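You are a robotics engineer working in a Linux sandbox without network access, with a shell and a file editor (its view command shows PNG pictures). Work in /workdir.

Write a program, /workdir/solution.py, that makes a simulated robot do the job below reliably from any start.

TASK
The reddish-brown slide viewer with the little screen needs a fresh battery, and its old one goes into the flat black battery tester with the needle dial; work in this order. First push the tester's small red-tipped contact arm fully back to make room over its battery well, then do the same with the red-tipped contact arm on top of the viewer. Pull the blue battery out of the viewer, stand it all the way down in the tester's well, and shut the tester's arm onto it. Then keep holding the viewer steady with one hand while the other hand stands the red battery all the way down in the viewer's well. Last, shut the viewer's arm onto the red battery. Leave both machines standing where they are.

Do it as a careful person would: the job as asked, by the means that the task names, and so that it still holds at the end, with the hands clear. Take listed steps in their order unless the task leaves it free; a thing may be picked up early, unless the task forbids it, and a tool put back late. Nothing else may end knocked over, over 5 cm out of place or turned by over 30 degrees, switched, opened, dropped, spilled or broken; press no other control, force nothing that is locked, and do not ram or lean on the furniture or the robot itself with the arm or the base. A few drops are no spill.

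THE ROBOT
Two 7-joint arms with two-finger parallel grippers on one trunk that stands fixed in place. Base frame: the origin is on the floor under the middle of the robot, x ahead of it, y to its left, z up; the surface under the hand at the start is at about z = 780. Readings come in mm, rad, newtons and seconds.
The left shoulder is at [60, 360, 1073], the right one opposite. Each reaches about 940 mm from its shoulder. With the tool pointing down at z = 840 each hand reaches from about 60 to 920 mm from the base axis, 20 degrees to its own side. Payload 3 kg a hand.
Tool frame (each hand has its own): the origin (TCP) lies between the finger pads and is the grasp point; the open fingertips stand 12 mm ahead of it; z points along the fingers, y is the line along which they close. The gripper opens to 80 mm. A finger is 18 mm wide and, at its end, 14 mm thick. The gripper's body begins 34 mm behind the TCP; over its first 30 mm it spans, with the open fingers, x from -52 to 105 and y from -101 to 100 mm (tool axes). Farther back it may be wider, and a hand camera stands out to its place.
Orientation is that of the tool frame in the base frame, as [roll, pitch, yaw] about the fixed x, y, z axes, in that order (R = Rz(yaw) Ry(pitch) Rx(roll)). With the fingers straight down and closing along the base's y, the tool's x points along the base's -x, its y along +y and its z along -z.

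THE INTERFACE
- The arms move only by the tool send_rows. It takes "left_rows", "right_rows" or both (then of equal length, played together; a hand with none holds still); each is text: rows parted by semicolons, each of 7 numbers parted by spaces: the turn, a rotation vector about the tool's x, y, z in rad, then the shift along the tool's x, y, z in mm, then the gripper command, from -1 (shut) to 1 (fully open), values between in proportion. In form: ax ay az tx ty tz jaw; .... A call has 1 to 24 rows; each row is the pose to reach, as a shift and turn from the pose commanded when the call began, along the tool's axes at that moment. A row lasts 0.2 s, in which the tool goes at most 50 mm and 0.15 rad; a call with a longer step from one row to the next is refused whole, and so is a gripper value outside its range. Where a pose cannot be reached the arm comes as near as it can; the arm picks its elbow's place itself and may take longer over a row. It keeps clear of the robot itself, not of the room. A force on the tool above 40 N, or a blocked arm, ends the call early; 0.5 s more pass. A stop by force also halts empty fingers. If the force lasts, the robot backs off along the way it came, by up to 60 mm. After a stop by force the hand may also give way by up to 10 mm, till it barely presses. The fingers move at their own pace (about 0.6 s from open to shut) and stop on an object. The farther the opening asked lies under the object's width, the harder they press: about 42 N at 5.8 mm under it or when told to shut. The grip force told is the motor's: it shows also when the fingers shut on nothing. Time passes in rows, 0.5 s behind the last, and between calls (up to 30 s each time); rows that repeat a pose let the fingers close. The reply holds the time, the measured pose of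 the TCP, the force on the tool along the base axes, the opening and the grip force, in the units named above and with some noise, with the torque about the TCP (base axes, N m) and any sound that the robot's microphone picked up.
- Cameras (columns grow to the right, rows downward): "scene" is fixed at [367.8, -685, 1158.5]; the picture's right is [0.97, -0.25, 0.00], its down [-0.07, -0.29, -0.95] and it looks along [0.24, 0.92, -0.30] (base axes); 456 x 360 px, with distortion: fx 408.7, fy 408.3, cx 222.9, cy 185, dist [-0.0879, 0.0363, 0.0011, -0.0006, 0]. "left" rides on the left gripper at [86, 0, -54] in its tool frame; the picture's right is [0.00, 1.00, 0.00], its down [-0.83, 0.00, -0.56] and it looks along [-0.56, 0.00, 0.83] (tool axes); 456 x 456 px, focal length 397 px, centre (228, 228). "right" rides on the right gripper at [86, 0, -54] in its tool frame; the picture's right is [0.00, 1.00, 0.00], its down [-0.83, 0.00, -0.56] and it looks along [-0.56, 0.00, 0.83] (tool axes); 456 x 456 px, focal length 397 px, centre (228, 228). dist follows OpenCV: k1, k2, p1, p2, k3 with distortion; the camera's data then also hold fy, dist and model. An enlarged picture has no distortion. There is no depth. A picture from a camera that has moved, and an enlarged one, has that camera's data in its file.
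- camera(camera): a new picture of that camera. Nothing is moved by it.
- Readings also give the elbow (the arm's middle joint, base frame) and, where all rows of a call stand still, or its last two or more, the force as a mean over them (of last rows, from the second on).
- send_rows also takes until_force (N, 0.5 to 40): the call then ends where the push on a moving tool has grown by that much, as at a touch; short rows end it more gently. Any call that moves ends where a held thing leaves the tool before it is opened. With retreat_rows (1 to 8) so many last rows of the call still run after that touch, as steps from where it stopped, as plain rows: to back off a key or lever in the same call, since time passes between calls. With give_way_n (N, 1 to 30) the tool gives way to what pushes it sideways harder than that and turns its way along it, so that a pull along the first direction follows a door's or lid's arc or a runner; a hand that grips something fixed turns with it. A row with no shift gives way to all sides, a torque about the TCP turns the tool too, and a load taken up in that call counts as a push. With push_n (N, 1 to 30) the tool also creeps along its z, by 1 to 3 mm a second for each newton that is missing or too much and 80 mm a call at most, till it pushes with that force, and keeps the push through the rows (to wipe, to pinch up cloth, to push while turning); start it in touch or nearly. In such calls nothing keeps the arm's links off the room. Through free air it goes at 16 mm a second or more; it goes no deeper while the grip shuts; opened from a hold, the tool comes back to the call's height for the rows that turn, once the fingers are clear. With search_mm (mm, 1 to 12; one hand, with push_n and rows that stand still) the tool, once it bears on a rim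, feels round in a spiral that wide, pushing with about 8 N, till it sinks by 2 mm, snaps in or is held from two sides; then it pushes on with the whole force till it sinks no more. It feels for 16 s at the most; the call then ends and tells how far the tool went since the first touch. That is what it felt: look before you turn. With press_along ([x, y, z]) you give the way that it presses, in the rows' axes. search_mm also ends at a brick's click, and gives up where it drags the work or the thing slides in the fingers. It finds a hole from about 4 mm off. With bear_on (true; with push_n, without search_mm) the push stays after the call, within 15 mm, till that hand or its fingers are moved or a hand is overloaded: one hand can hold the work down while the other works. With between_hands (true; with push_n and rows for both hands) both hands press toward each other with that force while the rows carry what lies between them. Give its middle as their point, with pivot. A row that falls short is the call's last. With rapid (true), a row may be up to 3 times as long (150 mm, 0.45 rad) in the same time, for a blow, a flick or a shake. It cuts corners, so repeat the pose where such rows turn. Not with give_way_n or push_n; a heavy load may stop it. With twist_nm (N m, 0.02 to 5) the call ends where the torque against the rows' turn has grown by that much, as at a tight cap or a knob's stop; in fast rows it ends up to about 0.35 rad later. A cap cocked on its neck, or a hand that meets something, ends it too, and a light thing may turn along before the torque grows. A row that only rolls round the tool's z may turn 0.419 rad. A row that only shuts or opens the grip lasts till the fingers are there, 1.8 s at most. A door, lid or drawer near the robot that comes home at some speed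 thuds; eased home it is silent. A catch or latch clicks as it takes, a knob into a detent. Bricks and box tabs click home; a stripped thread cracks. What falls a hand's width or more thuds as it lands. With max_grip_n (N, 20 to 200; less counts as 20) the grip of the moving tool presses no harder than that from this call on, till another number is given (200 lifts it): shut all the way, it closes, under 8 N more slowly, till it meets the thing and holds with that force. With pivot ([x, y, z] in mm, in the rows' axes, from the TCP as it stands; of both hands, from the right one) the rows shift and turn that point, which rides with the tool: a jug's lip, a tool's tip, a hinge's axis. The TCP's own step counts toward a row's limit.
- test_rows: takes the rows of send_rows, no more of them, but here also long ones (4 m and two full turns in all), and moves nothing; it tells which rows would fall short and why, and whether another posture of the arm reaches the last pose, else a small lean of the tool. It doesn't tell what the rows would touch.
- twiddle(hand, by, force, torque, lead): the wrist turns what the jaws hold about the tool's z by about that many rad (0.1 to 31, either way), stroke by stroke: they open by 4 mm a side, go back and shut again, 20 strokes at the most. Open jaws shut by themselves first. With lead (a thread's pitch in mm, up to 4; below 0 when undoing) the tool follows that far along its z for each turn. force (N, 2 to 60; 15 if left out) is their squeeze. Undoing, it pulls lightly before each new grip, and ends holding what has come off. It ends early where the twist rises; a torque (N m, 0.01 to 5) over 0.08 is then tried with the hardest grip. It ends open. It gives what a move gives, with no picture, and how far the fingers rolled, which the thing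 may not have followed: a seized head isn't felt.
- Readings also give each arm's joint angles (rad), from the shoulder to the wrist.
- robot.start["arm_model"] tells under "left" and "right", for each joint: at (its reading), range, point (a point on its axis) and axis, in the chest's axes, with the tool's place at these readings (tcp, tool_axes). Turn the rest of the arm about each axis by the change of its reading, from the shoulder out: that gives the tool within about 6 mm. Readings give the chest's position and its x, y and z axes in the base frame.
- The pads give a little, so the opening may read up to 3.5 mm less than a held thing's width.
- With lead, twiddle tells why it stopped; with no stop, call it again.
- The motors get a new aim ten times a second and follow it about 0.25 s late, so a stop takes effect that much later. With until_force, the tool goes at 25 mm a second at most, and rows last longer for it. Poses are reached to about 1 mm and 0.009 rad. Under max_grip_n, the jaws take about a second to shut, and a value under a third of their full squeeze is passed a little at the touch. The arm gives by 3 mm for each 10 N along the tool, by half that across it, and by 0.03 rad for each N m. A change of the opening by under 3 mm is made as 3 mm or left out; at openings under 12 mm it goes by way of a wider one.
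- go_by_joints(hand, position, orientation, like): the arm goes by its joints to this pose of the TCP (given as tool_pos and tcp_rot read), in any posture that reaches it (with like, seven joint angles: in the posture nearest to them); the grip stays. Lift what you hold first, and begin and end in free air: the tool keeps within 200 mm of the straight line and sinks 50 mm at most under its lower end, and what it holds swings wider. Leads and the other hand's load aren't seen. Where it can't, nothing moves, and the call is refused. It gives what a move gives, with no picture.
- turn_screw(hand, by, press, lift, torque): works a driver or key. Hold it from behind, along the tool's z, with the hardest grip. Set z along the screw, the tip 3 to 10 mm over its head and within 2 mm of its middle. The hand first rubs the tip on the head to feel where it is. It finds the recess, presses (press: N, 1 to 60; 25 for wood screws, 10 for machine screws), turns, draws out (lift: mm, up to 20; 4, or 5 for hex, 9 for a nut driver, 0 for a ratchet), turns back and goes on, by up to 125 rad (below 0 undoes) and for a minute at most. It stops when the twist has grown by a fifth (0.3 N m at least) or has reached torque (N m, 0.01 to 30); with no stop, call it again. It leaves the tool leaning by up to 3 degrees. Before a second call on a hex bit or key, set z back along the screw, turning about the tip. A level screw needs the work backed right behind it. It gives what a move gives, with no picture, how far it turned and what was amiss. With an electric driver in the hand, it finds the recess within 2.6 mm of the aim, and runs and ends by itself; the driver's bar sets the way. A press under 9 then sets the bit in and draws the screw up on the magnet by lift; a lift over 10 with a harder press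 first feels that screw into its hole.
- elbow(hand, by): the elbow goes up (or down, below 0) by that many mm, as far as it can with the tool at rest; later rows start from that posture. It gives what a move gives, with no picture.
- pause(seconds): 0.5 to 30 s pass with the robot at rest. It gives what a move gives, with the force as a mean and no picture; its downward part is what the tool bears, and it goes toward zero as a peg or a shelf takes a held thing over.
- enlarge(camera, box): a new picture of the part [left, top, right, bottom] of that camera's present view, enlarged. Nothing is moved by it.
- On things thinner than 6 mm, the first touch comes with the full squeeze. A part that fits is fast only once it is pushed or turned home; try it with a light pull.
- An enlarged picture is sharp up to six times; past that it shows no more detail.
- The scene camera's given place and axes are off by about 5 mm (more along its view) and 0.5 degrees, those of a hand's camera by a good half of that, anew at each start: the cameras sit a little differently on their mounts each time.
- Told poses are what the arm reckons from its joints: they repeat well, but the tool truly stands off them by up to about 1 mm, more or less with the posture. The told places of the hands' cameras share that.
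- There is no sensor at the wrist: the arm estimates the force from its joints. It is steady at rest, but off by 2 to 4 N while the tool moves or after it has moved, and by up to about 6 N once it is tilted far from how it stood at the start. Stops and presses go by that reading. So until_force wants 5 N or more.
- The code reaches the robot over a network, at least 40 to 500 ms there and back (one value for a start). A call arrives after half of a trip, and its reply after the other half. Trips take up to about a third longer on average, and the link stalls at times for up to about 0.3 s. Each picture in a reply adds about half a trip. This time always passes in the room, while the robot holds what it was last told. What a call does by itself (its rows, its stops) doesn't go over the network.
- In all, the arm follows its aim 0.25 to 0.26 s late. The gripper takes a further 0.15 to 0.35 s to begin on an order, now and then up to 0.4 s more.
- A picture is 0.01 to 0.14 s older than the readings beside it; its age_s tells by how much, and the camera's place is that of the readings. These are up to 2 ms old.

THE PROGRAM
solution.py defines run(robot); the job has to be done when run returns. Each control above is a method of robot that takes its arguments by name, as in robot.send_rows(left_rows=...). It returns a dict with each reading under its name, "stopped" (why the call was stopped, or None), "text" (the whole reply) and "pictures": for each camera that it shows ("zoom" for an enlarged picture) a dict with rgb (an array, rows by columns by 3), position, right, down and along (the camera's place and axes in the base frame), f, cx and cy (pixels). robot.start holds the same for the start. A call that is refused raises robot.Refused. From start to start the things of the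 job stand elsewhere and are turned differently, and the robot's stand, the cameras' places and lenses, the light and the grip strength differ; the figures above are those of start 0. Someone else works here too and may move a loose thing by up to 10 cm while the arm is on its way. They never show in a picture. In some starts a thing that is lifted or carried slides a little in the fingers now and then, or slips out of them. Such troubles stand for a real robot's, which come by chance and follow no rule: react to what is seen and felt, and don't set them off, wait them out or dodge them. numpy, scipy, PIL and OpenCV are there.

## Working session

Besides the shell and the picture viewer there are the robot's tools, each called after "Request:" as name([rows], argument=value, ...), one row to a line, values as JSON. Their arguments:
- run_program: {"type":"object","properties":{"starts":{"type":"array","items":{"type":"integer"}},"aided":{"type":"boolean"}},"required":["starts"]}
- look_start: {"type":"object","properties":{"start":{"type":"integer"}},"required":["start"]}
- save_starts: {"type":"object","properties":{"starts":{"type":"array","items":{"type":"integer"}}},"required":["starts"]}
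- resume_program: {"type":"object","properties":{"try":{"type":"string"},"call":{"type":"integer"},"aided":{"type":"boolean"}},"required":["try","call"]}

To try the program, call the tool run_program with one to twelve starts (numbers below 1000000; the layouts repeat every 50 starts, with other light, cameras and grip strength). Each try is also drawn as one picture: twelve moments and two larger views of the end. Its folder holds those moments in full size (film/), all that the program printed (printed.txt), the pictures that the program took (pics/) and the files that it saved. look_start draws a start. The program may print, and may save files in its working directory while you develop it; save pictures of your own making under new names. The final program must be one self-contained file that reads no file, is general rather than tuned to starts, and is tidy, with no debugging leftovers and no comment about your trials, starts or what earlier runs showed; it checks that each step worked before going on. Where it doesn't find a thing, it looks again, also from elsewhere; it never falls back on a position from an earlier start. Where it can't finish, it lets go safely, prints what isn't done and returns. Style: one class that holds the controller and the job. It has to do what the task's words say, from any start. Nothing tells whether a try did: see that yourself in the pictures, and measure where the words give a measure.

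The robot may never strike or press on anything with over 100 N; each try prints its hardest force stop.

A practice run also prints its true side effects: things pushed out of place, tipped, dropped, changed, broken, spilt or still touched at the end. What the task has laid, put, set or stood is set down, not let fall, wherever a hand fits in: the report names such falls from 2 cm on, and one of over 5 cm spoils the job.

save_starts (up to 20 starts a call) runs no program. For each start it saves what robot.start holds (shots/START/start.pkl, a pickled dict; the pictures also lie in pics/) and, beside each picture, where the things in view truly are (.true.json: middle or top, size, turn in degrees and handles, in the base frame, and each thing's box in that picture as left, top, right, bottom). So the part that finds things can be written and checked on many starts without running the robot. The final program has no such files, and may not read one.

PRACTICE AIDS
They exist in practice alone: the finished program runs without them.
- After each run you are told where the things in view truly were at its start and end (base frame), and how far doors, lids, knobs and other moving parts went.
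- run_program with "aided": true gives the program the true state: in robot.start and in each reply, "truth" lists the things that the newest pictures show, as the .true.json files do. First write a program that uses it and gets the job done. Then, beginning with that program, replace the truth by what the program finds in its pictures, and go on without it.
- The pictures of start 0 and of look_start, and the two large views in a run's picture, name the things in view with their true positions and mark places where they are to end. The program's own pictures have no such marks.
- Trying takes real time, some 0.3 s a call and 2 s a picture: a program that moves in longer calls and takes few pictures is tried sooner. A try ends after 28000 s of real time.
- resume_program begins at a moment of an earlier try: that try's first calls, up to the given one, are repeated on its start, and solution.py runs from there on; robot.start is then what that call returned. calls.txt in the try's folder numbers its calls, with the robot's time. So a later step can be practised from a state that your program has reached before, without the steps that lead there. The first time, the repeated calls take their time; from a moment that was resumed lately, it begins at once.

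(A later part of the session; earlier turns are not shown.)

Request:
run_program(starts=[80,81,82,83,84,86,88,56,57,58,59,111], aided=true)

```text
start 80: the program ran to its end; ended at 315 s after 171 calls; force stops 0; side effects: none; picture: runs/024_start80/film.png
truly, at the start (base frame, mm): tester contact arm middle [577.0, 190.0, 846.0], turned to -0.0 degrees (shut 0.0, open 100.0); viewer contact arm middle [436.0, -156.0, 877.0], turned to 1.8 degrees (shut 0.0, open 100.0); battery middle [436.0, -163.0, 850.0], turned 3.0 degrees; tester well top [585.0, 190.0, 795.0], turned -90.0 degrees; slide viewer middle [476.0, -144.0, 827.0], turned -177.0 degrees; battery middle [623.0, 106.0, 805.0], turned 172.0 degrees; viewer battery well top [436.0, -163.0, 825.0], turned -177.0 degrees; test key middle [560.0, 252.0, 824.0], slid to -0.0 (shut 0.0, open 4.0); battery tester middle [580.0, 230.0, 812.0], turned -90.0 degrees; old statement middle [722.0, 210.0, 780.0], turned -92.0 degrees; book plate middle [722.0, 385.0, 780.0], turned -88.0 degrees; rechargeable battery middle [800.0, -290.0, 805.0], turned -71.0 degrees; rechargeable battery middle [800.0, -335.0, 805.0], turned -180.0 degrees; battery middle [800.0, -380.0, 805.0], turned -157.0 degrees; seed envelope middle [850.0, 210.0, 780.0], turned -89.0 degrees
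truly, at the end (base frame, mm): tester contact arm middle [577.0, 191.0, 847.0], turned to 1.4 degrees (shut 0.0, open 100.0); viewer contact arm middle [436.0, -159.0, 877.0], turned to 1.7 degrees (shut 0.0, open 100.0); battery middle [585.0, 191.0, 820.0], turned 73.0 degrees; tester well top [585.0, 191.0, 795.0], turned -91.0 degrees; slide viewer middle [476.0, -146.0, 827.0], turned -176.0 degrees; battery middle [436.0, -167.0, 850.0], turned -77.0 degrees; viewer battery well top [436.0, -166.0, 825.0], turned -176.0 degrees; stamp pad middle [550.0, 600.0, 787.0], turned 90.0 degrees; test key middle [560.0, 254.0, 824.0], slid to -0.0 (shut 0.0, open 4.0); battery tester middle [580.0, 231.0, 812.0], turned -91.0 degrees
truly, parts that move: tester contact arm turns from 0 (shut) to 100 (open) degrees: -0 at the start, -0 to 100 on the way, 1.4 at the end; viewer contact arm turns from 0 (shut) to 100 (open) degrees: 1.8 at the start, 1.4 to 100 on the way, 1.7 at the end; test key slides from 0 (shut) to 4 (open) mm: -0 at the start, -0 to -0 on the way, -0 at the end; viewer switch turns from 0 (shut) to 60 (open) degrees: 0 at the start, 0 to 0 on the way, 0 at the end; tare key slides from 0 (shut) to 4 (open) mm: -0 at the start, -0 to -0 on the way, -0 at the end; repeat switch slides from 0 (shut) to 30 (open) mm: 0 at the start, 0 to 0 on the way, 0 at the end; sorting table left drawer slides from 0 (shut) to 288 (open) mm: 0 at the start, 0 to 0 on the way, 0 at the end

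start 81: the program ran to its end; ended at 299 s after 163 calls; force stops 0; side effects: none; picture: runs/024_start81/film.png
truly, at the start (base frame, mm): tester contact arm middle [577.0, 190.0, 846.0], turned to -0.0 degrees (shut 0.0, open 100.0); viewer contact arm middle [707.0, -209.0, 877.0], turned to 1.8 degrees (shut 0.0, open 100.0); battery middle [714.0, -211.0, 850.0], turned 78.0 degrees; tester well top [585.0, 190.0, 795.0], turned -90.0 degrees; slide viewer middle [706.0, -167.0, 827.0], turned -102.0 degrees; battery middle [706.0, 32.0, 805.0], turned -162.0 degrees; viewer battery well top [714.0, -211.0, 825.0], turned -102.0 degrees; viewer switch middle [647.0, -195.0, 816.0], turned to 0.0 degrees (shut 0.0, open 60.0); test key middle [560.0, 252.0, 824.0], slid to -0.0 (shut 0.0, open 4.0); battery tester middle [580.0, 230.0, 812.0], turned -90.0 degrees; rechargeable battery middle [800.0, -290.0, 805.0], turned -71.0 degrees; rechargeable battery middle [800.0, -335.0, 805.0], turned -180.0 degrees; battery middle [800.0, -380.0, 805.0], turned -157.0 degrees; old statement middle [722.0, 210.0, 780.0], turned -92.0 degrees; staple strip middle [865.0, -250.0, 783.0], turned -76.0 degrees; staple strip middle [865.0, -215.0, 783.0], turned -83.0 degrees
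truly, at the end (base frame, mm): viewer contact arm middle [708.0, -208.0, 877.0], turned to 1.6 degrees (shut 0.0, open 100.0); slide viewer middle [706.0, -166.0, 827.0], turned -102.0 degrees; battery middle [715.0, -210.0, 850.0], turned -64.0 degrees; viewer battery well top [715.0, -210.0, 825.0], turned -102.0 degrees; stamp pad middle [550.0, 600.0, 787.0], turned 90.0 degrees
truly, parts that move: tester contact arm turns from 0 (shut) to 100 (open) degrees: -0 at the start, -0 to 100 on the way, 1.4 at the end; viewer contact arm turns from 0 (shut) to 100 (open) degrees: 1.8 at the start, 1.1 to 100 on the way, 1.6 at the end; viewer switch turns from 0 (shut) to 60 (open) degrees: 0 at the start, 0 to 0 on the way, 0 at the end; test key slides from 0 (shut) to 4 (open) mm: -0 at the start, -0 to -0 on the way, -0 at the end; tare key slides from 0 (shut) to 4 (open) mm: -0 at the start, -0 to -0 on the way, -0 at the end; number wheel turns from 0 (shut) to 270 (open) degrees: 0 at the start, 0 to 0 on the way, 0 at the end; seal press lever turns from 0 (shut) to 36 (open) degrees: -0 at the start, -0 to -0 on the way, -0 at the end

start 82: the program ran to its end; ended at 257 s after 140 calls; force stops 0; side effects: none; picture: runs/024_start82/film.png
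truly, at the start (base frame, mm): tester contact arm middle [627.0, 140.0, 846.0], turned to -0.0 degrees (shut 0.0, open 100.0); viewer contact arm middle [619.0, -26.0, 877.0], turned to 1.8 degrees (shut 0.0, open 100.0); battery middle [616.0, -32.0, 850.0], turned -23.0 degrees; tester well top [635.0, 140.0, 795.0], turned -90.0 degrees; slide viewer middle [660.0, -32.0, 827.0], turned 157.0 degrees; battery middle [462.0, 199.0, 805.0], turned 180.0 degrees; viewer battery well top [616.0, -33.0, 825.0], turned 157.0 degrees; test key middle [610.0, 202.0, 824.0], slid to -0.0 (shut 0.0, open 4.0); battery tester middle [630.0, 180.0, 812.0], turned -90.0 degrees; viewer switch middle [645.0, 30.0, 816.0], turned to 0.0 degrees (shut 0.0, open 60.0); rechargeable battery middle [850.0, -340.0, 805.0], turned -71.0 degrees; rechargeable battery middle [850.0, -385.0, 805.0], turned -180.0 degrees; book plate middle [772.0, 335.0, 780.0], turned -88.0 degrees
truly, at the end (base frame, mm): tester contact arm middle [627.0, 142.0, 847.0], turned to 1.7 degrees (shut 0.0, open 100.0); viewer contact arm middle [618.0, -26.0, 877.0], turned to 1.5 degrees (shut 0.0, open 100.0); battery middle [634.0, 143.0, 820.0], turned 72.0 degrees; tester well top [634.0, 142.0, 795.0], turned -90.0 degrees; slide viewer middle [660.0, -33.0, 827.0], turned 157.0 degrees; battery middle [615.0, -34.0, 850.0], turned -127.0 degrees; viewer battery well top [616.0, -33.0, 825.0], turned 157.0 degrees; stamp pad middle [600.0, 550.0, 787.0], turned 90.0 degrees; test key middle [610.0, 204.0, 824.0], slid to -0.0 (shut 0.0, open 4.0)
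truly, parts that move: tester contact arm turns from 0 (shut) to 100 (open) degrees: -0 at the start, -0 to 100 on the way, 1.7 at the end; viewer contact arm turns from 0 (shut) to 100 (open) degrees: 1.8 at the start, 1.3 to 100 on the way, 1.5 at the end; test key slides from 0 (shut) to 4 (open) mm: -0 at the start, -0 to -0 on the way, -0 at the end; viewer switch turns from 0 (shut) to 60 (open) degrees: 0 at the start, 0 to 0 on the way, 0 at the end; tare key slides from 0 (shut) to 4 (open) mm: -0 at the start, -0 to -0 on the way, -0 at the end; sorting table left drawer slides from 0 (shut) to 288 (open) mm: 0 at the start, 0 to 0 on the way, 0 at the end

start 83: the program ran to its end; ended at 252 s after 136 calls; force stops 0; side effects: none; picture: runs/024_start83/film.png
truly, at the start (base frame, mm): tester contact arm middle [577.0, 140.0, 846.0], turned to -0.0 degrees (shut 0.0, open 100.0); viewer contact arm middle [719.0, -219.0, 877.0], turned to 1.8 degrees (shut 0.0, open 100.0); battery middle [718.0, -212.0, 850.0], turned -165.0 degrees; tester well top [585.0, 140.0, 795.0], turned -90.0 degrees; slide viewer middle [682.0, -239.0, 827.0], turned 15.0 degrees; battery middle [474.0, -38.0, 805.0], turned 167.0 degrees; viewer battery well top [718.0, -212.0, 825.0], turned 15.0 degrees; test key middle [560.0, 202.0, 824.0], slid to -0.0 (shut 0.0, open 4.0); battery tester middle [580.0, 180.0, 812.0], turned -90.0 degrees; old statement middle [722.0, 160.0, 780.0], turned -92.0 degrees; book plate middle [722.0, 335.0, 780.0], turned -88.0 degrees; seed envelope middle [850.0, 160.0, 780.0], turned -89.0 degrees; viewer switch middle [733.0, -279.0, 816.0], turned to 0.0 degrees (shut 0.0, open 60.0)
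truly, at the end (base frame, mm): tester contact arm middle [578.0, 141.0, 847.0], turned to 1.4 degrees (shut 0.0, open 100.0); viewer contact arm middle [720.0, -217.0, 877.0], turned to 1.7 degrees (shut 0.0, open 100.0); battery middle [585.0, 141.0, 820.0], turned 65.0 degrees; tester well top [585.0, 141.0, 795.0], turned -90.0 degrees; slide viewer middle [683.0, -238.0, 827.0], turned 16.0 degrees; battery middle [717.0, -210.0, 850.0], turned 65.0 degrees; viewer battery well top [718.0, -210.0, 825.0], turned 16.0 degrees; test key middle [560.0, 203.0, 824.0], slid to -0.0 (shut 0.0, open 4.0); battery tester middle [580.0, 181.0, 812.0], turned -90.0 degrees
truly, parts that move: tester contact arm turns from 0 (shut) to 100 (open) degrees: -0 at the start, -0 to 100 on the way, 1.4 at the end; viewer contact arm turns from 0 (shut) to 100 (open) degrees: 1.8 at the start, 1.1 to 100 on the way, 1.7 at the end; test key slides from 0 (shut) to 4 (open) mm: -0 at the start, -0 to -0 on the way, -0 at the end; viewer switch turns from 0 (shut) to 60 (open) degrees: 0 at the start, 0 to 0 on the way, 0 at the end; tare key slides from 0 (shut) to 4 (open) mm: -0 at the start, -0 to -0 on the way, -0 at the end; number wheel turns from 0 (shut) to 270 (open) degrees: 0 at the start, 0 to 0 on the way, 0 at the end; seal press lever turns from 0 (shut) to 36 (open) degrees: -0 at the start, -0 to -0 on the way, -0 at the end

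start 84: the program ran to its end; ended at 282 s after 135 calls; force stops 0; side effects: none; picture: runs/024_start84/film.png
truly, at the start (base frame, mm): tester contact arm middle [577.0, 190.0, 846.0], turned to -0.0 degrees (shut 0.0, open 100.0); viewer contact arm middle [499.0, -56.0, 877.0], turned to 1.8 degrees (shut 0.0, open 100.0); battery middle [492.0, -59.0, 850.0], turned -64.0 degrees; tester well top [585.0, 190.0, 795.0], turned -90.0 degrees; slide viewer middle [526.0, -88.0, 827.0], turned 116.0 degrees; battery middle [539.0, 120.0, 805.0], turned -121.0 degrees; viewer battery well top [492.0, -59.0, 825.0], turned 116.0 degrees; viewer switch middle [555.0, -31.0, 816.0], turned to 0.0 degrees (shut 0.0, open 60.0); test key middle [560.0, 252.0, 824.0], slid to -0.0 (shut 0.0, open 4.0); battery tester middle [580.0, 230.0, 812.0], turned -90.0 degrees; rechargeable battery middle [800.0, -290.0, 805.0], turned -71.0 degrees; old statement middle [722.0, 210.0, 780.0], turned -92.0 degrees; rechargeable battery middle [800.0, -335.0, 805.0], turned -180.0 degrees; book plate middle [722.0, 385.0, 780.0], turned -88.0 degrees; rubber stamp middle [875.0, -70.0, 819.0], turned -90.0 degrees; staple strip middle [865.0, -180.0, 783.0], turned -90.0 degrees
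truly, at the end (base frame, mm): tester contact arm middle [581.0, 189.0, 847.0], turned to 1.6 degrees (shut 0.0, open 100.0); viewer contact arm middle [501.0, -59.0, 877.0], turned to 1.4 degrees (shut 0.0, open 100.0); battery middle [589.0, 189.0, 820.0], turned 90.0 degrees; tester well top [588.0, 189.0, 795.0], turned -88.0 degrees; slide viewer middle [528.0, -92.0, 827.0], turned 115.0 degrees; battery middle [495.0, -62.0, 850.0], turned -131.0 degrees; viewer battery well top [494.0, -62.0, 825.0], turned 115.0 degrees; stamp pad middle [550.0, 600.0, 787.0], turned 90.0 degrees; test key middle [561.0, 251.0, 824.0], slid to -0.0 (shut 0.0, open 4.0); battery tester middle [582.0, 229.0, 812.0], turned -88.0 degrees; tare key middle [702.0, 536.0, 805.0], slid to -0.0 (shut 0.0, open 4.0)
truly, parts that move: tester contact arm turns from 0 (shut) to 100 (open) degrees: -0 at the start, -0 to 100 on the way, 1.6 at the end; viewer contact arm turns from 0 (shut) to 100 (open) degrees: 1.8 at the start, 1.2 to 100 on the way, 1.4 at the end; viewer switch turns from 0 (shut) to 60 (open) degrees: 0 at the start, 0 to 0 on the way, 0 at the end; test key slides from 0 (shut) to 4 (open) mm: -0 at the start, -0 to -0 on the way, -0 at the end; tare key slides from 0 (shut) to 4 (open) mm: -0 at the start, -0 to -0 on the way, -0 at the end; sorting table left drawer slides from 0 (shut) to 288 (open) mm: 0 at the start, 0 to 0 on the way, 0 at the end

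start 86: the program ran to its end; ended at 233 s after 130 calls; force stops 0; side effects: none; picture: runs/024_start86/film.png
truly, at the start (base frame, mm): tester contact arm middle [577.0, 140.0, 846.0], turned to -0.0 degrees (shut 0.0, open 100.0); viewer contact arm middle [565.0, 8.0, 877.0], turned to 1.8 degrees (shut 0.0, open 100.0); battery middle [561.0, 15.0, 850.0], turned -149.0 degrees; tester well top [585.0, 140.0, 795.0], turned -90.0 degrees; slide viewer middle [535.0, -22.0, 827.0], turned 31.0 degrees; battery middle [431.0, 167.0, 805.0], turned 72.0 degrees; viewer battery well top [561.0, 15.0, 825.0], turned 31.0 degrees; test key middle [560.0, 202.0, 824.0], slid to -0.0 (shut 0.0, open 4.0); battery tester middle [580.0, 180.0, 812.0], turned -90.0 degrees; tare key middle [702.0, 486.0, 805.0], slid to -0.0 (shut 0.0, open 4.0); stamp pad middle [550.0, 550.0, 787.0], turned 90.0 degrees; viewer switch middle [595.0, -45.0, 816.0], turned to 0.0 degrees (shut 0.0, open 60.0); book plate middle [722.0, 335.0, 780.0], turned -88.0 degrees; old statement middle [722.0, 160.0, 780.0], turned -92.0 degrees; letter scale middle [770.0, 530.0, 794.0], turned -95.0 degrees; rechargeable battery middle [800.0, -340.0, 805.0], turned -71.0 degrees
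truly, at the end (base frame, mm): tester contact arm middle [579.0, 141.0, 847.0], turned to 1.4 degrees (shut 0.0, open 100.0); viewer contact arm middle [565.0, 9.0, 877.0], turned to 1.4 degrees (shut 0.0, open 100.0); battery middle [587.0, 141.0, 820.0], turned 103.0 degrees; tester well top [587.0, 141.0, 795.0], turned -89.0 degrees; slide viewer middle [535.0, -21.0, 827.0], turned 31.0 degrees; battery middle [561.0, 14.0, 850.0], turned 57.0 degrees; viewer battery well top [561.0, 15.0, 825.0], turned 31.0 degrees; stamp pad middle [550.0, 550.0, 787.0], turned 90.0 degrees; test key middle [561.0, 202.0, 824.0], slid to -0.0 (shut 0.0, open 4.0); tare key middle [702.0, 486.0, 805.0], slid to -0.0 (shut 0.0, open 4.0); battery tester middle [581.0, 181.0, 812.0], turned -89.0 degrees
truly, parts that move: tester contact arm turns from 0 (shut) to 100 (open) degrees: -0 at the start, -0 to 100 on the way, 1.4 at the end; viewer contact arm turns from 0 (shut) to 100 (open) degrees: 1.8 at the start, 1.1 to 100 on the way, 1.4 at the end; test key slides from 0 (shut) to 4 (open) mm: -0 at the start, -0 to -0 on the way, -0 at the end; tare key slides from 0 (shut) to 4 (open) mm: -0 at the start, -0 to -0 on the way, -0 at the end; viewer switch turns from 0 (shut) to 60 (open) degrees: 0 at the start, 0 to 0 on the way, 0 at the end

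start 88: the program ran to its end; ended at 249 s after 132 calls; force stops 0; side effects: none; picture: runs/024_start88/film.png
truly, at the start (base frame, mm): tester contact arm middle [577.0, 90.0, 846.0], turned to -0.0 degrees (shut 0.0, open 100.0); viewer contact arm middle [611.0, -125.0, 877.0], turned to 1.8 degrees (shut 0.0, open 100.0); battery middle [608.0, -131.0, 850.0], turned -26.0 degrees; tester well top [585.0, 90.0, 795.0], turned -90.0 degrees; slide viewer middle [652.0, -133.0, 827.0], turned 154.0 degrees; battery middle [470.0, -117.0, 805.0], turned -22.0 degrees; viewer battery well top [608.0, -131.0, 825.0], turned 154.0 degrees; test key middle [560.0, 152.0, 824.0], slid to -0.0 (shut 0.0, open 4.0); battery tester middle [580.0, 130.0, 812.0], turned -90.0 degrees; rechargeable battery middle [800.0, -390.0, 805.0], turned -71.0 degrees; rechargeable battery middle [800.0, -435.0, 805.0], turned -180.0 degrees; battery middle [800.0, -480.0, 805.0], turned -157.0 degrees; book plate middle [722.0, 285.0, 780.0], turned -88.0 degrees; staple strip middle [865.0, -350.0, 783.0], turned -76.0 degrees; sorting table middle drawer middle [611.0, -250.0, 683.0], slid to 0.0 (shut 0.0, open 288.0); staple strip middle [865.0, -315.0, 783.0], turned -83.0 degrees
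truly, at the end (base frame, mm): tester contact arm middle [578.0, 91.0, 847.0], turned to 1.5 degrees (shut 0.0, open 100.0); viewer contact arm middle [614.0, -126.0, 877.0], turned to 1.4 degrees (shut 0.0, open 100.0); battery middle [584.0, 91.0, 820.0], turned 76.0 degrees; tester well top [585.0, 91.0, 795.0], turned -90.0 degrees; slide viewer middle [655.0, -135.0, 827.0], turned 154.0 degrees; battery middle [611.0, -131.0, 850.0], turned 27.0 degrees; viewer battery well top [610.0, -133.0, 825.0], turned 154.0 degrees; stamp pad middle [550.0, 500.0, 787.0], turned 90.0 degrees; tare key middle [702.0, 436.0, 805.0], slid to -0.0 (shut 0.0, open 4.0); test key middle [560.0, 153.0, 824.0], slid to -0.0 (shut 0.0, open 4.0)
truly, parts that move: tester contact arm turns from 0 (shut) to 100 (open) degrees: -0 at the start, -0 to 100 on the way, 1.5 at the end; viewer contact arm turns from 0 (shut) to 100 (open) degrees: 1.8 at the start, 1.1 to 97.2 on the way, 1.4 at the end; test key slides from 0 (shut) to 4 (open) mm: -0 at the start, -0 to -0 on the way, -0 at the end; sorting table middle drawer slides from 0 (shut) to 288 (open) mm: 0 at the start, 0 to 0 on the way, 0 at the end; tare key slides from 0 (shut) to 4 (open) mm: -0 at the start, -0 to -0 on the way, -0 at the end; viewer switch turns from 0 (shut) to 60 (open) degrees: 0 at the start, 0 to 0 on the way, 0 at the end; sorting table left drawer slides from 0 (shut) to 288 (open) mm: 0 at the start, 0 to 0 on the way, 0 at the end

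start 56: the program ran to its end; ended at 225 s after 128 calls; force stops 0; side effects: none; picture: runs/024_start56/film.png
truly, at the start (base frame, mm): tester contact arm middle [577.0, 140.0, 846.0], turned to -0.0 degrees (shut 0.0, open 100.0); viewer contact arm middle [528.0, -332.0, 877.0], turned to 1.8 degrees (shut 0.0, open 100.0); battery middle [534.0, -336.0, 850.0], turned 56.0 degrees; tester well top [585.0, 140.0, 795.0], turned -90.0 degrees; slide viewer middle [542.0, -293.0, 827.0], turned -124.0 degrees; battery middle [462.0, 219.0, 805.0], turned -92.0 degrees; viewer battery well top [534.0, -336.0, 825.0], turned -124.0 degrees; test key middle [560.0, 202.0, 824.0], slid to -0.0 (shut 0.0, open 4.0); battery tester middle [580.0, 180.0, 812.0], turned -90.0 degrees; viewer switch middle [478.0, -297.0, 816.0], turned to 0.0 degrees (shut 0.0, open 60.0); old statement middle [722.0, 160.0, 780.0], turned -92.0 degrees; book plate middle [722.0, 335.0, 780.0], turned -88.0 degrees; seed envelope middle [850.0, 160.0, 780.0], turned -89.0 degrees
truly, at the end (base frame, mm): tester contact arm middle [578.0, 141.0, 847.0], turned to 1.6 degrees (shut 0.0, open 100.0); viewer contact arm middle [531.0, -328.0, 877.0], turned to 1.4 degrees (shut 0.0, open 100.0); battery middle [586.0, 141.0, 820.0], turned 89.0 degrees; tester well top [585.0, 141.0, 795.0], turned -90.0 degrees; slide viewer middle [545.0, -288.0, 827.0], turned -124.0 degrees; battery middle [537.0, -331.0, 850.0], turned -1.0 degrees; viewer battery well top [537.0, -332.0, 825.0], turned -124.0 degrees; viewer switch middle [481.0, -292.0, 816.0], turned to 0.0 degrees (shut 0.0, open 60.0); stamp pad middle [550.0, 550.0, 787.0], turned 90.0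 degrees; test key middle [560.0, 203.0, 824.0], slid to -0.0 (shut 0.0, open 4.0); battery tester middle [580.0, 181.0, 812.0], turned -90.0 degrees
truly, parts that move: tester contact arm turns from 0 (shut) to 100 (open) degrees: -0 at the start, -0 to 100 on the way, 1.6 at the end; viewer contact arm turns from 0 (shut) to 100 (open) degrees: 1.8 at the start, 1.2 to 100 on the way, 1.4 at the end; test key slides from 0 (shut) to 4 (open) mm: -0 at the start, -0 to -0 on the way, -0 at the end; viewer switch turns from 0 (shut) to 60 (open) degrees: 0 at the start, 0 to 0 on the way, 0 at the end; tare key slides from 0 (shut) to 4 (open) mm: -0 at the start, -0 to -0 on the way, -0 at the end; repeat switch slides from 0 (shut) to 30 (open) mm: 0 at the start, 0 to 0 on the way, 0 at the end

start 57: the program ran to its end; ended at 218 s after 125 calls; force stops 0; side effects: none; picture: runs/024_start57/film.png
truly, at the start (base frame, mm): tester contact arm middle [677.0, 240.0, 846.0], turned to -0.0 degrees (shut 0.0, open 100.0); viewer contact arm middle [685.0, -142.0, 877.0], turned to 1.8 degrees (shut 0.0, open 100.0); battery middle [691.0, -147.0, 850.0], turned 50.0 degrees; tester well top [685.0, 240.0, 795.0], turned -90.0 degrees; slide viewer middle [703.0, -104.0, 827.0], turned -130.0 degrees; battery middle [722.0, 143.0, 805.0], turned -52.0 degrees; viewer battery well top [691.0, -147.0, 825.0], turned -130.0 degrees; test key middle [660.0, 302.0, 824.0], slid to -0.0 (shut 0.0, open 4.0); battery tester middle [680.0, 280.0, 812.0], turned -90.0 degrees; viewer switch middle [639.0, -102.0, 816.0], turned to 0.0 degrees (shut 0.0, open 60.0); old statement middle [822.0, 260.0, 780.0], turned -92.0 degrees; rechargeable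 battery middle [900.0, -240.0, 805.0], turned -71.0 degrees; rechargeable battery middle [900.0, -285.0, 805.0], turned -180.0 degrees; sorting table left drawer middle [711.0, 407.0, 683.0], slid to 0.0 (shut 0.0, open 288.0); book plate middle [822.0, 435.0, 780.0], turned -88.0 degrees; battery middle [900.0, -330.0, 805.0], turned -157.0 degrees
truly, at the end (base frame, mm): tester contact arm middle [678.0, 240.0, 847.0], turned to 1.4 degrees (shut 0.0, open 100.0); viewer contact arm middle [688.0, -140.0, 877.0], turned to 1.4 degrees (shut 0.0, open 100.0); battery middle [685.0, 241.0, 820.0], turned 133.0 degrees; tester well top [686.0, 240.0, 795.0], turned -90.0 degrees; slide viewer middle [706.0, -102.0, 827.0], turned -129.0 degrees; battery middle [694.0, -144.0, 850.0], turned -150.0 degrees; viewer battery well top [693.0, -145.0, 825.0], turned -129.0 degrees; test key middle [660.0, 302.0, 824.0], slid to -0.0 (shut 0.0, open 4.0); stamp pad middle [650.0, 650.0, 787.0], turned 90.0 degrees
truly, parts that move: tester contact arm turns from 0 (shut) to 100 (open) degrees: -0 at the start, -0 to 100 on the way, 1.4 at the end; viewer contact arm turns from 0 (shut) to 100 (open) degrees: 1.8 at the start, 1.1 to 100 on the way, 1.4 at the end; test key slides from 0 (shut) to 4 (open) mm: -0 at the start, -0 to -0 on the way, -0 at the end; viewer switch turns from 0 (shut) to 60 (open) degrees: 0 at the start, 0 to 0 on the way, 0 at the end; sorting table left drawer slides from 0 (shut) to 288 (open) mm: 0 at the start, 0 to 0 on the way, 0 at the end; tare key slides from 0 (shut) to 4 (open) mm: -0 at the start, -0 to -0 on the way, -0 at the end; repeat switch slides from 0 (shut) to 30 (open) mm: 0 at the start, 0 to 0 on the way, 0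 at the end

start 58: the program ran to its end; ended at 252 s after 150 calls; force stops 0; side effects: none; picture: runs/024_start58/film.png
truly, at the start (base frame, mm): tester contact arm middle [577.0, 190.0, 846.0], turned to -0.0 degrees (shut 0.0, open 100.0); viewer contact arm middle [665.0, -13.0, 877.0], turned to 1.8 degrees (shut 0.0, open 100.0); battery middle [669.0, -20.0, 850.0], turned 27.0 degrees; tester well top [585.0, 190.0, 795.0], turned -90.0 degrees; slide viewer middle [698.0, 14.0, 827.0], turned -153.0 degrees; battery middle [442.0, 263.0, 805.0], turned -177.0 degrees; viewer battery well top [669.0, -20.0, 825.0], turned -153.0 degrees; test key middle [560.0, 252.0, 824.0], slid to -0.0 (shut 0.0, open 4.0); battery tester middle [580.0, 230.0, 812.0], turned -90.0 degrees; viewer switch middle [640.0, 42.0, 816.0], turned to 0.0 degrees (shut 0.0, open 60.0); old statement middle [722.0, 210.0, 780.0], turned -92.0 degrees; rechargeable battery middle [800.0, -290.0, 805.0], turned -71.0 degrees; book plate middle [722.0, 385.0, 780.0], turned -88.0 degrees; rechargeable battery middle [800.0, -335.0, 805.0], turned -180.0 degrees; battery middle [800.0, -380.0, 805.0], turned -157.0 degrees; staple strip middle [865.0, -180.0, 783.0], turned -90.0 degrees
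truly, at the end (base frame, mm): tester contact arm middle [577.0, 191.0, 847.0], turned to 1.4 degrees (shut 0.0, open 100.0); viewer contact arm middle [668.0, -12.0, 877.0], turned to 1.5 degrees (shut 0.0, open 100.0); battery middle [584.0, 191.0, 820.0], turned 85.0 degrees; tester well top [584.0, 191.0, 795.0], turned -90.0 degrees; slide viewer middle [700.0, 15.0, 827.0], turned -153.0 degrees; battery middle [672.0, -19.0, 850.0], turned 96.0 degrees; viewer battery well top [672.0, -19.0, 825.0], turned -153.0 degrees; stamp pad middle [550.0, 600.0, 787.0], turned 90.0 degrees; test key middle [560.0, 253.0, 824.0], slid to -0.0 (shut 0.0, open 4.0); battery tester middle [579.0, 231.0, 812.0], turned -90.0 degrees; tare key middle [702.0, 536.0, 805.0], slid to -0.0 (shut 0.0, open 4.0)
truly, parts that move: tester contact arm turns from 0 (shut) to 100 (open) degrees: -0 at the start, -0 to 100 on the way, 1.4 at the end; viewer contact arm turns from 0 (shut) to 100 (open) degrees: 1.8 at the start, 1.1 to 100 on the way, 1.5 at the end; test key slides from 0 (shut) to 4 (open) mm: -0 at the start, -0 to -0 on the way, -0 at the end; viewer switch turns from 0 (shut) to 60 (open) degrees: 0 at the start, 0 to 0 on the way, 0 at the end; tare key slides from 0 (shut) to 4 (open) mm: -0 at the start, -0 to -0 on the way, -0 at the end; sorting table left drawer slides from 0 (shut) to 288 (open) mm: 0 at the start, 0 to 0 on the way, 0 at the end

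start 59: the program ran to its end; ended at 229 s after 132 calls; force stops 0; side effects: none; picture: runs/024_start59/film.png
truly, at the start (base frame, mm): tester contact arm middle [577.0, 90.0, 846.0], turned to -0.0 degrees (shut 0.0, open 100.0); viewer contact arm middle [541.0, -110.0, 877.0], turned to 1.8 degrees (shut 0.0, open 100.0); battery middle [533.0, -110.0, 850.0], turned -90.0 degrees; tester well top [585.0, 90.0, 795.0], turned -90.0 degrees; slide viewer middle [551.0, -151.0, 827.0], turned 90.0 degrees; battery middle [442.0, 93.0, 805.0], turned 129.0 degrees; viewer battery well top [533.0, -110.0, 825.0], turned 90.0 degrees; test key middle [560.0, 152.0, 824.0], slid to -0.0 (shut 0.0, open 4.0); battery tester middle [580.0, 130.0, 812.0], turned -90.0 degrees; viewer switch middle [602.0, -112.0, 816.0], turned to 0.0 degrees (shut 0.0, open 60.0); book plate middle [722.0, 285.0, 780.0], turned -88.0 degrees; old statement middle [722.0, 110.0, 780.0], turned -92.0 degrees; tare key middle [702.0, 436.0, 805.0], slid to -0.0 (shut 0.0, open 4.0); rechargeable battery middle [800.0, -390.0, 805.0], turned -71.0 degrees; record card middle [850.0, 285.0, 780.0], turned -90.0 degrees; rechargeable battery middle [800.0, -435.0, 805.0], turned -180.0 degrees
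truly, at the end (base frame, mm): tester contact arm middle [578.0, 92.0, 847.0], turned to 1.4 degrees (shut 0.0, open 100.0); viewer contact arm middle [540.0, -109.0, 877.0], turned to 1.7 degrees (shut 0.0, open 100.0); battery middle [585.0, 93.0, 820.0], turned 81.0 degrees; tester well top [585.0, 92.0, 795.0], turned -90.0 degrees; slide viewer middle [550.0, -150.0, 827.0], turned 90.0 degrees; battery middle [532.0, -109.0, 850.0], turned 140.0 degrees; viewer battery well top [533.0, -109.0, 825.0], turned 90.0 degrees; stamp pad middle [550.0, 500.0, 787.0], turned 90.0 degrees; tare key middle [702.0, 436.0, 805.0], slid to -0.0 (shut 0.0, open 4.0); test key middle [560.0, 154.0, 824.0], slid to -0.0 (shut 0.0, open 4.0)
truly, parts that move: tester contact arm turns from 0 (shut) to 100 (open) degrees: -0 at the start, -0 to 100 on the way, 1.4 at the end; viewer contact arm turns from 0 (shut) to 100 (open) degrees: 1.8 at the start, 1.1 to 100 on the way, 1.7 at the end; test key slides from 0 (shut) to 4 (open) mm: -0 at the start, -0 to -0 on the way, -0 at the end; viewer switch turns from 0 (shut) to 60 (open) degrees: 0 at the start, 0 to 0 on the way, 0 at the end; tare key slides from 0 (shut) to 4 (open) mm: -0 at the start, -0 to -0 on the way, -0 at the end; sorting table left drawer slides from 0 (shut) to 288 (open) mm: 0 at the start, 0 to 0 on the way, 0 at the end; sorting table middle drawer slides from 0 (shut) to 288 (open) mm: 0 at the start, 0 to 0 on the way, 0 at the end

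start 111: the program ran to its end; ended at 260 s after 128 calls; force stops 0; side effects: none; picture: runs/024_start111/film.png
truly, at the start (base frame, mm): tester contact arm middle [627.0, 90.0, 846.0], turned to -0.0 degrees (shut 0.0, open 100.0); viewer contact arm middle [459.0, -102.0, 877.0], turned to 1.8 degrees (shut 0.0, open 100.0); battery middle [458.0, -110.0, 850.0], turned -11.0 degrees; tester well top [635.0, 90.0, 795.0], turned -90.0 degrees; slide viewer middle [502.0, -101.0, 827.0], turned 169.0 degrees; battery middle [544.0, 107.0, 805.0], turned 34.0 degrees; viewer battery well top [458.0, -110.0, 825.0], turned 169.0 degrees; test key middle [610.0, 152.0, 824.0], slid to -0.0 (shut 0.0, open 4.0); battery tester middle [630.0, 130.0, 812.0], turned -90.0 degrees; rechargeable battery middle [850.0, -390.0, 805.0], turned -71.0 degrees; rechargeable battery middle [850.0, -435.0, 805.0], turned -180.0 degrees; sorting table middle drawer middle [661.0, -250.0, 683.0], slid to 0.0 (shut 0.0, open 288.0); battery middle [850.0, -480.0, 805.0], turned -157.0 degrees; book plate middle [772.0, 285.0, 780.0], turned -88.0 degrees; stamp pad middle [600.0, 500.0, 787.0], turned 90.0 degrees
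truly, at the end (base frame, mm): tester contact arm middle [627.0, 91.0, 847.0], turned to 1.6 degrees (shut 0.0, open 100.0); viewer contact arm middle [459.0, -103.0, 877.0], turned to 1.4 degrees (shut 0.0, open 100.0); battery middle [634.0, 91.0, 820.0], turned 88.0 degrees; tester well top [634.0, 91.0, 795.0], turned -91.0 degrees; slide viewer middle [501.0, -101.0, 827.0], turned 169.0 degrees; battery middle [457.0, -111.0, 850.0], turned -107.0 degrees; viewer battery well top [458.0, -110.0, 825.0], turned 169.0 degrees; stamp pad middle [600.0, 500.0, 787.0], turned 90.0 degrees
truly, parts that move: tester contact arm turns from 0 (shut) to 100 (open) degrees: -0 at the start, -0 to 100 on the way, 1.6 at the end; viewer contact arm turns from 0 (shut) to 100 (open) degrees: 1.8 at the start, 1.2 to 100 on the way, 1.4 at the end; test key slides from 0 (shut) to 4 (open) mm: -0 at the start, -0 to -0 on the way, -0 at the end; sorting table middle drawer slides from 0 (shut) to 288 (open) mm: 0 at the start, 0 to 0 on the way, 0 at the end; viewer switch turns from 0 (shut) to 60 (open) degrees: 0 at the start, 0 to 0 on the way, 0 at the end; tare key slides from 0 (shut) to 4 (open) mm: -0 at the start, -0 to -0 on the way, -0 at the end
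```

```bash
cd /workdir && export OMP_NUM_THREADS=1 && python3 dev/summ.py 024 12
```

```text
024_start111 ['256', '481', '127'] {'overlook': 1, 'face': 5, 'hold': 5} 
024_start56 ['219', '420', '126'] {'face': 5, 'hold': 5} 
      124 231 70 = sight_load #20 blue -> fit(32 0.41 [584.3 141.3 850.3 2.978 0.002]) ERR -0.7 0.3 -1.7 tilt 0.1 TRUE 0
024_start57 ['214', '419', '124'] {'face': 4, 'hold': 5} 
      93 171 53 SHORT hold [-0.957 0.492 -4.441] F [1.7, 1.4, 6.6]
      124 237 71 SHORT lower [-0.823 -0.880 -4.047] F [-0.8, 0.4, 3.7]
024_start58 ['248', '472', '149'] {'find_cell': 2, 'overlook': 2, 'face': 7, 'hold': 5, 'pick': 2} 
      126 238 75 = sight_load #23 blue -> fit(37 0.38 [582.8 190.0 849.6 2.924 0.004]) ERR -1.2 -0.0 -1.4 tilt 0.2 TRUE 0
      129 245 76 SHORT lower [-0.460 -0.572 -3.653] F [-1.8, -2.1, 7.5]
      165 308 97 = sight_arm #28 tester -> fit(36 0.39 [604.4 191.6 844.9 0.033] tell 3.2) deg 1.9 TRUE 1.4
      167 310 99 = sight_arm #29 tester -> fit(36 0.41 [604.2 191.9 844.8 0.032] tell 3.2) deg 1.9 TRUE 1.4
      185 336 111 STOP rise stopped in row 6 (right hand): the held thing left the tool; the commanded pose is now the measured one short [-1.023 0.162 19.0] F [0.0, 0.6, -0.6
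      185 336 111 LOST right
024_start59 ['225', '430', '131'] {'overlook': 2, 'face': 5, 'hold': 5} 
      125 237 71 = sight_load #22 blue -> fit(33 0.64 [582.8 92.9 849.0 2.990 0.072]) ERR -2.2 1.9 -2.0 tilt 4.1 TRUE 0
024_start80 ['312', '570', '170'] {'overlook': 1, 'find_cell': 3, 'face': 5, 'hold': 7, 'pull': 2, 'insert': 3, 'lower': 3, 'pick': 2} 
      127 233 66 STOP rise stopped in row 1 (right hand): the held thing left the tool; the commanded pose is now the measured one short [0.700 0.200 49.8] F [1.5, -1.3, 3.0]
      127 233 66 LOST right
      133 241 69 < lower right blue tester -> False 
      133 241 69 < insert right blue tester -> False 
      133 242 70 = sight_in_well #21 blue tester -> fit(34 0.11 [585.1 190.8 820.4 0.000 0.000]) ERR -37.9 84.8 15.4 tilt 0.0 TRUE 0
      226 414 122 STOP rise stopped in row 6 (right hand): the held thing left the tool; the commanded pose is now the measured one short [-0.041 0.017 24.8] F [-0.9, 0.4, -2.
      226 414 122 LOST right
024_start81 ['295', '565', '162'] {'find_cell': 3, 'face': 5, 'hold': 6, 'pull': 2, 'pick': 2} 
      121 228 66 STOP rise stopped in row 7 (right hand): the held thing left the tool; the commanded pose is now the measured one short [-0.167 -0.646 0.825] F [0.0, 0.9, -1.
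      121 228 66 LOST right
      172 326 93 SHORT lower [-0.693 -0.374 -3.537] F [-0.8, 2.4, 5.2]
      224 420 123 STOP rise stopped in row 4 (right hand): the held thing left the tool; the commanded pose is now the measured one short [0.089 -0.540 52.0] F [0.3, 1.3, -0.9
      224 420 123 LOST right
024_start82 ['253', '529', '139'] {'overlook': 1, 'find_cell': 2, 'face': 5, 'hold': 6, 'pick': 2} 
      180 347 98 = sight_loose #28 red [460.8 197.2 805.5 0.000 0.000] -> fit(68 0.01 [453.1 207.3 805.5 0.000 0.000]) ERR -57.9 95.3 0.5 tilt 0.0 TRUE 0
      216 440 118 SHORT lower [-0.598 0.130 -2.435] F [-0.5, -0.7, 4.2]
024_start83 ['243', '458', '133'] {'overlook': 1, 'face': 5, 'hold': 5} 
      130 244 70 SHORT lower [-0.106 0.146 -3.513] F [-0.8, -2.6, 5.5]
024_start84 ['277', '522', '134'] {'overlook': 3, 'face': 6, 'hold': 5} 
024_start86 ['230', '486', '129'] {'overlook': 2, 'face': 5, 'hold': 4} 
024_start88 ['243', '501', '130'] {'overlook': 1, 'face': 5, 'hold': 5} 
      135 255 71 = sight_load #22 blue -> fit(38 0.44 [585.3 91.3 850.0 2.958 -0.000]) ERR 0.3 0.3 -1.0 tilt -0.0 TRUE 1
sight_arm tester open    12 shown 32.00/33.00/35.00 share 0.68/0.87/1.00 | -0.70/0.05/0.70 | 0.00/0.00/0.00 start80
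sight_arm tester shut    14 shown 35.00/36.00/36.00 share 0.39/0.80/1.00 | -0.60/0.40/0.70 | 0.00/0.00/0.00 start58
sight_arm viewer open    12 shown 29.00/33.00/34.00 share 0.52/0.89/1.00 | -0.50/0.55/1.20 | 0.00/0.00/0.00 start82
sight_arm viewer shut    13 shown 31.00/35.00/36.00 share 0.45/0.88/1.00 | -0.50/-0.10/2.30 | 0.00/0.00/0.00 start84
sight_in_well            27 shown 24.00/28.00/40.00 share 0.11/0.68/0.86 | 0.36/1.50/92.88 | -0.60/0.00/15.40 start80
sight_load blue          24 shown 25.00/52.00/59.00 share 0.38/0.66/0.92 | 0.00/1.07/3.13 | -2.00/-0.30/1.00 start58
sight_load red           24 shown 27.00/56.00/66.00 share 0.53/0.66/0.87 | 0.28/1.08/3.30 | -1.80/-0.45/0.80 start58
sight_loose              47 shown 57.00/68.00/68.00 share 0.01/0.79/0.87 | 0.22/1.27/111.51 | -1.70/-0.10/0.60 start82
sight_machine tester    109 shown 35.00/115.00/160.00 share 0.80/0.97/1.00 | 0.20/1.20/3.20 | -0.70/0.00/0.70 start57
sight_machine viewer    103 shown 16.00/59.00/91.00 share 0.79/0.94/1.00 | 0.00/1.30/3.22 | -0.60/-0.10/0.30 start81
```

```bash
cd /workdir && cut -c1-220 runs/024_start88/log.txt | sed -n 18,60p; sed -n 30,62p runs/024_start88/calls.txt | cut -c1-260
```

```text
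   35   62  17   = sight_machine #9 tester fit(141 0.99 [585.1 89.0 784.0 -1.568]) ERR 0.1 -1.0 4.0 yaw 0.1
   39   67  19   = sight_machine #10 tester fit(143 0.97 [583.9 90.1 783.8 -1.567]) ERR -1.1 0.1 3.8 yaw 0.2
   43   72  21   = sight_machine #11 tester fit(160 0.99 [585.3 91.2 783.8 -1.568]) ERR 0.3 1.2 3.8 yaw 0.2
   43   72  21   = fit_mount right tester (fit(141 0.99 [585.1 89.0 784.0 -1.568]), fit(143 0.97 [583.9 90.1 783.8 -1.567]), fit(160 0.99 [585.3 91.2 783.8 -1.568])) -> None [-0.875 -2.355 3.231 -0.001 -0.001 -0.000][584
   45   75  22  = face viewer 0 -> right 
   45   75  23  = sight_machine #12 viewer fit(74 0.96 [608.1 -131.6 779.9 2.693]) ERR 0.1 -0.6 -0.1 yaw 0.3
   45   75  23  > swing tester True
   45   76  23   = pair_up tester _ -> (way(right c1 lean0.60), way(left c7 lean1.21)) 
   45   76  23   > hold way(left c7 lean1.21)
   51   85  26    = sight_machine #13 tester fit(63 0.94 [583.2 91.0 780.3 -1.570]) ERR -1.8 1.0 0.3 yaw 0.0
   55   90  28    STOP hold stopped in row 10 (left hand): the force on the tool changed by as much as was asked; the commanded pose now l short [-0.572 -0.197 -5.249] F [2.8, -1.6, -1.1]
   57   94  29   < hold way(left c7 lean1.21) -> True 
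   60  103  32   = sight_machine #14 tester fit(123 0.99 [584.4 90.9 780.0 -1.569]) ERR -0.6 0.9 0.0 yaw 0.1
   67  118  36   = sight_machine #15 tester fit(140 0.99 [584.6 91.7 779.9 -1.569]) ERR -0.4 0.7 -0.1 yaw 0.1
   67  118  36   = sight_arm #15 tester -> fit(34 1.00 [605.0 91.8 844.9 1.741] tell 4.5) deg 99.8 TRUE 100.0
   67  118  36  > swing viewer True
   67  119  36   = pair_up viewer _ -> (way(left c1 lean0.62), way(right c4 lean1.05)) 
   70  124  37   SHORT rise [1.300 -0.800 6.100] F [0.2, -0.8, -0.8]
   70  124  37   > hold way(right c4 lean1.05)
   80  140  42    STOP hold stopped in row 10 (right hand): the force on the tool changed by as much as was asked; the commanded pose now  short [-0.259 0.080 -5.210] F [-3.0, -1.1, -0.5]
   82  144  43   < hold way(right c4 lean1.05) -> True 
   87  156  46   = sight_machine #17 viewer fit(52 1.00 [608.2 -129.8 780.1 2.689]) ERR 0.2 1.2 0.1 yaw 0.1
   93  174  50   = sight_machine #18 viewer fit(68 0.90 [610.5 -131.7 780.0 2.687]) ERR 0.5 1.3 0.0 yaw -0.1
   93  174  50   = sight_arm #18 viewer -> fit(33 0.84 [601.7 -150.1 875.0 1.706] tell 4.5) deg 97.7 TRUE 97.2
   93  174  50  > pull viewer tester
   93  174  50   = pair_up viewer _ -> (way(left c1 lean0.30 g[0.300 3.142]), way(right c8 lean1.05)) 
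   96  179  51   SHORT rise [1.600 0.800 8.1] F [-2.2, -0.3, -2.4]
   96  179  51   > hold way(right c8 lean1.05)
  105  193  56    STOP hold stopped in row 10 (right hand): the force on the tool changed by as much as was asked; the commanded pose now  short [-0.485 -0.224 -5.055] F [-1.7, -0.5, 0.1]
  107  196  57   < hold way(right c8 lean1.05) -> True 
  115  215  61   = sight_machine #20 viewer fit(49 1.00 [609.7 -132.1 780.1 2.689]) ERR -0.3 0.9 0.1 yaw 0.1
  121  229  65   = grasp left [609.7 -132.1 850.1 0.000 0.000] 955.54 -> None w 24.9
  121  229  65  > insert left blue tester
  123  232  66   SHORT rise [1.600 0.100 7.9] F [-2.3, -1.2, -1.9]
  131  246  68   > lower left blue tester
  131  246  69    = sight_machine #21 tester fit(135 0.99 [584.9 91.7 780.0 -1.573]) ERR -0.1 0.7 -0.0 yaw -0.1
  131  247  69    = sight_load #21 blue -> fit(57 0.65 [584.5 92.8 904.8 2.956 -0.000]) ERR 0.5 0.8 -0.2 tilt -0.0 TRUE 1
  135  255  71    = sight_load #22 blue -> fit(38 0.44 [585.3 91.3 850.0 2.958 -0.000]) ERR 0.3 0.3 -1.0 tilt -0.0 TRUE 1
  139  262  72    STOP lower stopped in row 13 (left hand): the force on the tool changed by as much as was asked; the commanded pose now l short [-0.920 -0.189 -3.730] F [-3.2, 0.9, -2.2]
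  142  267  74    = release left 38.00 925.64 -> None 
  142  267  74   < lower left blue tester -> True 
  142  268  75   = sight_machine #23 tester fit(126 1.00 [585.0 91.7 780.2 -1.574]) ERR 0.0 0.7 0.2 yaw -0.2
  142  268  75   = sight_in_well #23 blue tester -> fit(33 0.49 [586.9 91.0 820.2 0.000 0.000]) ERR 2.9 0.0 0.2 tilt 0.0 TRUE 0
30 58.3 s send_rows
31 60.1 s go_by_joints
32 60.3 s camera
33 64.3 s send_rows
34 65.6 s send_rows
35 67.0 s send_rows
36 67.2 s camera
37 69.9 s send_rows
38 75.6 s go_by_joints
39 76.6 s go_by_joints
40 76.8 s camera
41 77.7 s send_rows
42 80.4 s send_rows
43 81.8 s send_rows
44 84.2 s go_by_joints
45 87.1 s go_by_joints
46 87.3 s camera
47 90.9 s send_rows
48 92.2 s send_rows
49 93.4 s send_rows
50 93.6 s camera
51 96.0 s send_rows
52 99.1 s go_by_joints
53 101.3 s go_by_joints
54 101.5 s camera
55 102.6 s send_rows
56 105.3 s send_rows
57 106.8 s send_rows
58 108.3 s send_rows
59 113.5 s go_by_joints
60 114.6 s go_by_joints
61 114.8 s camera
62 116.1 s send_rows
```

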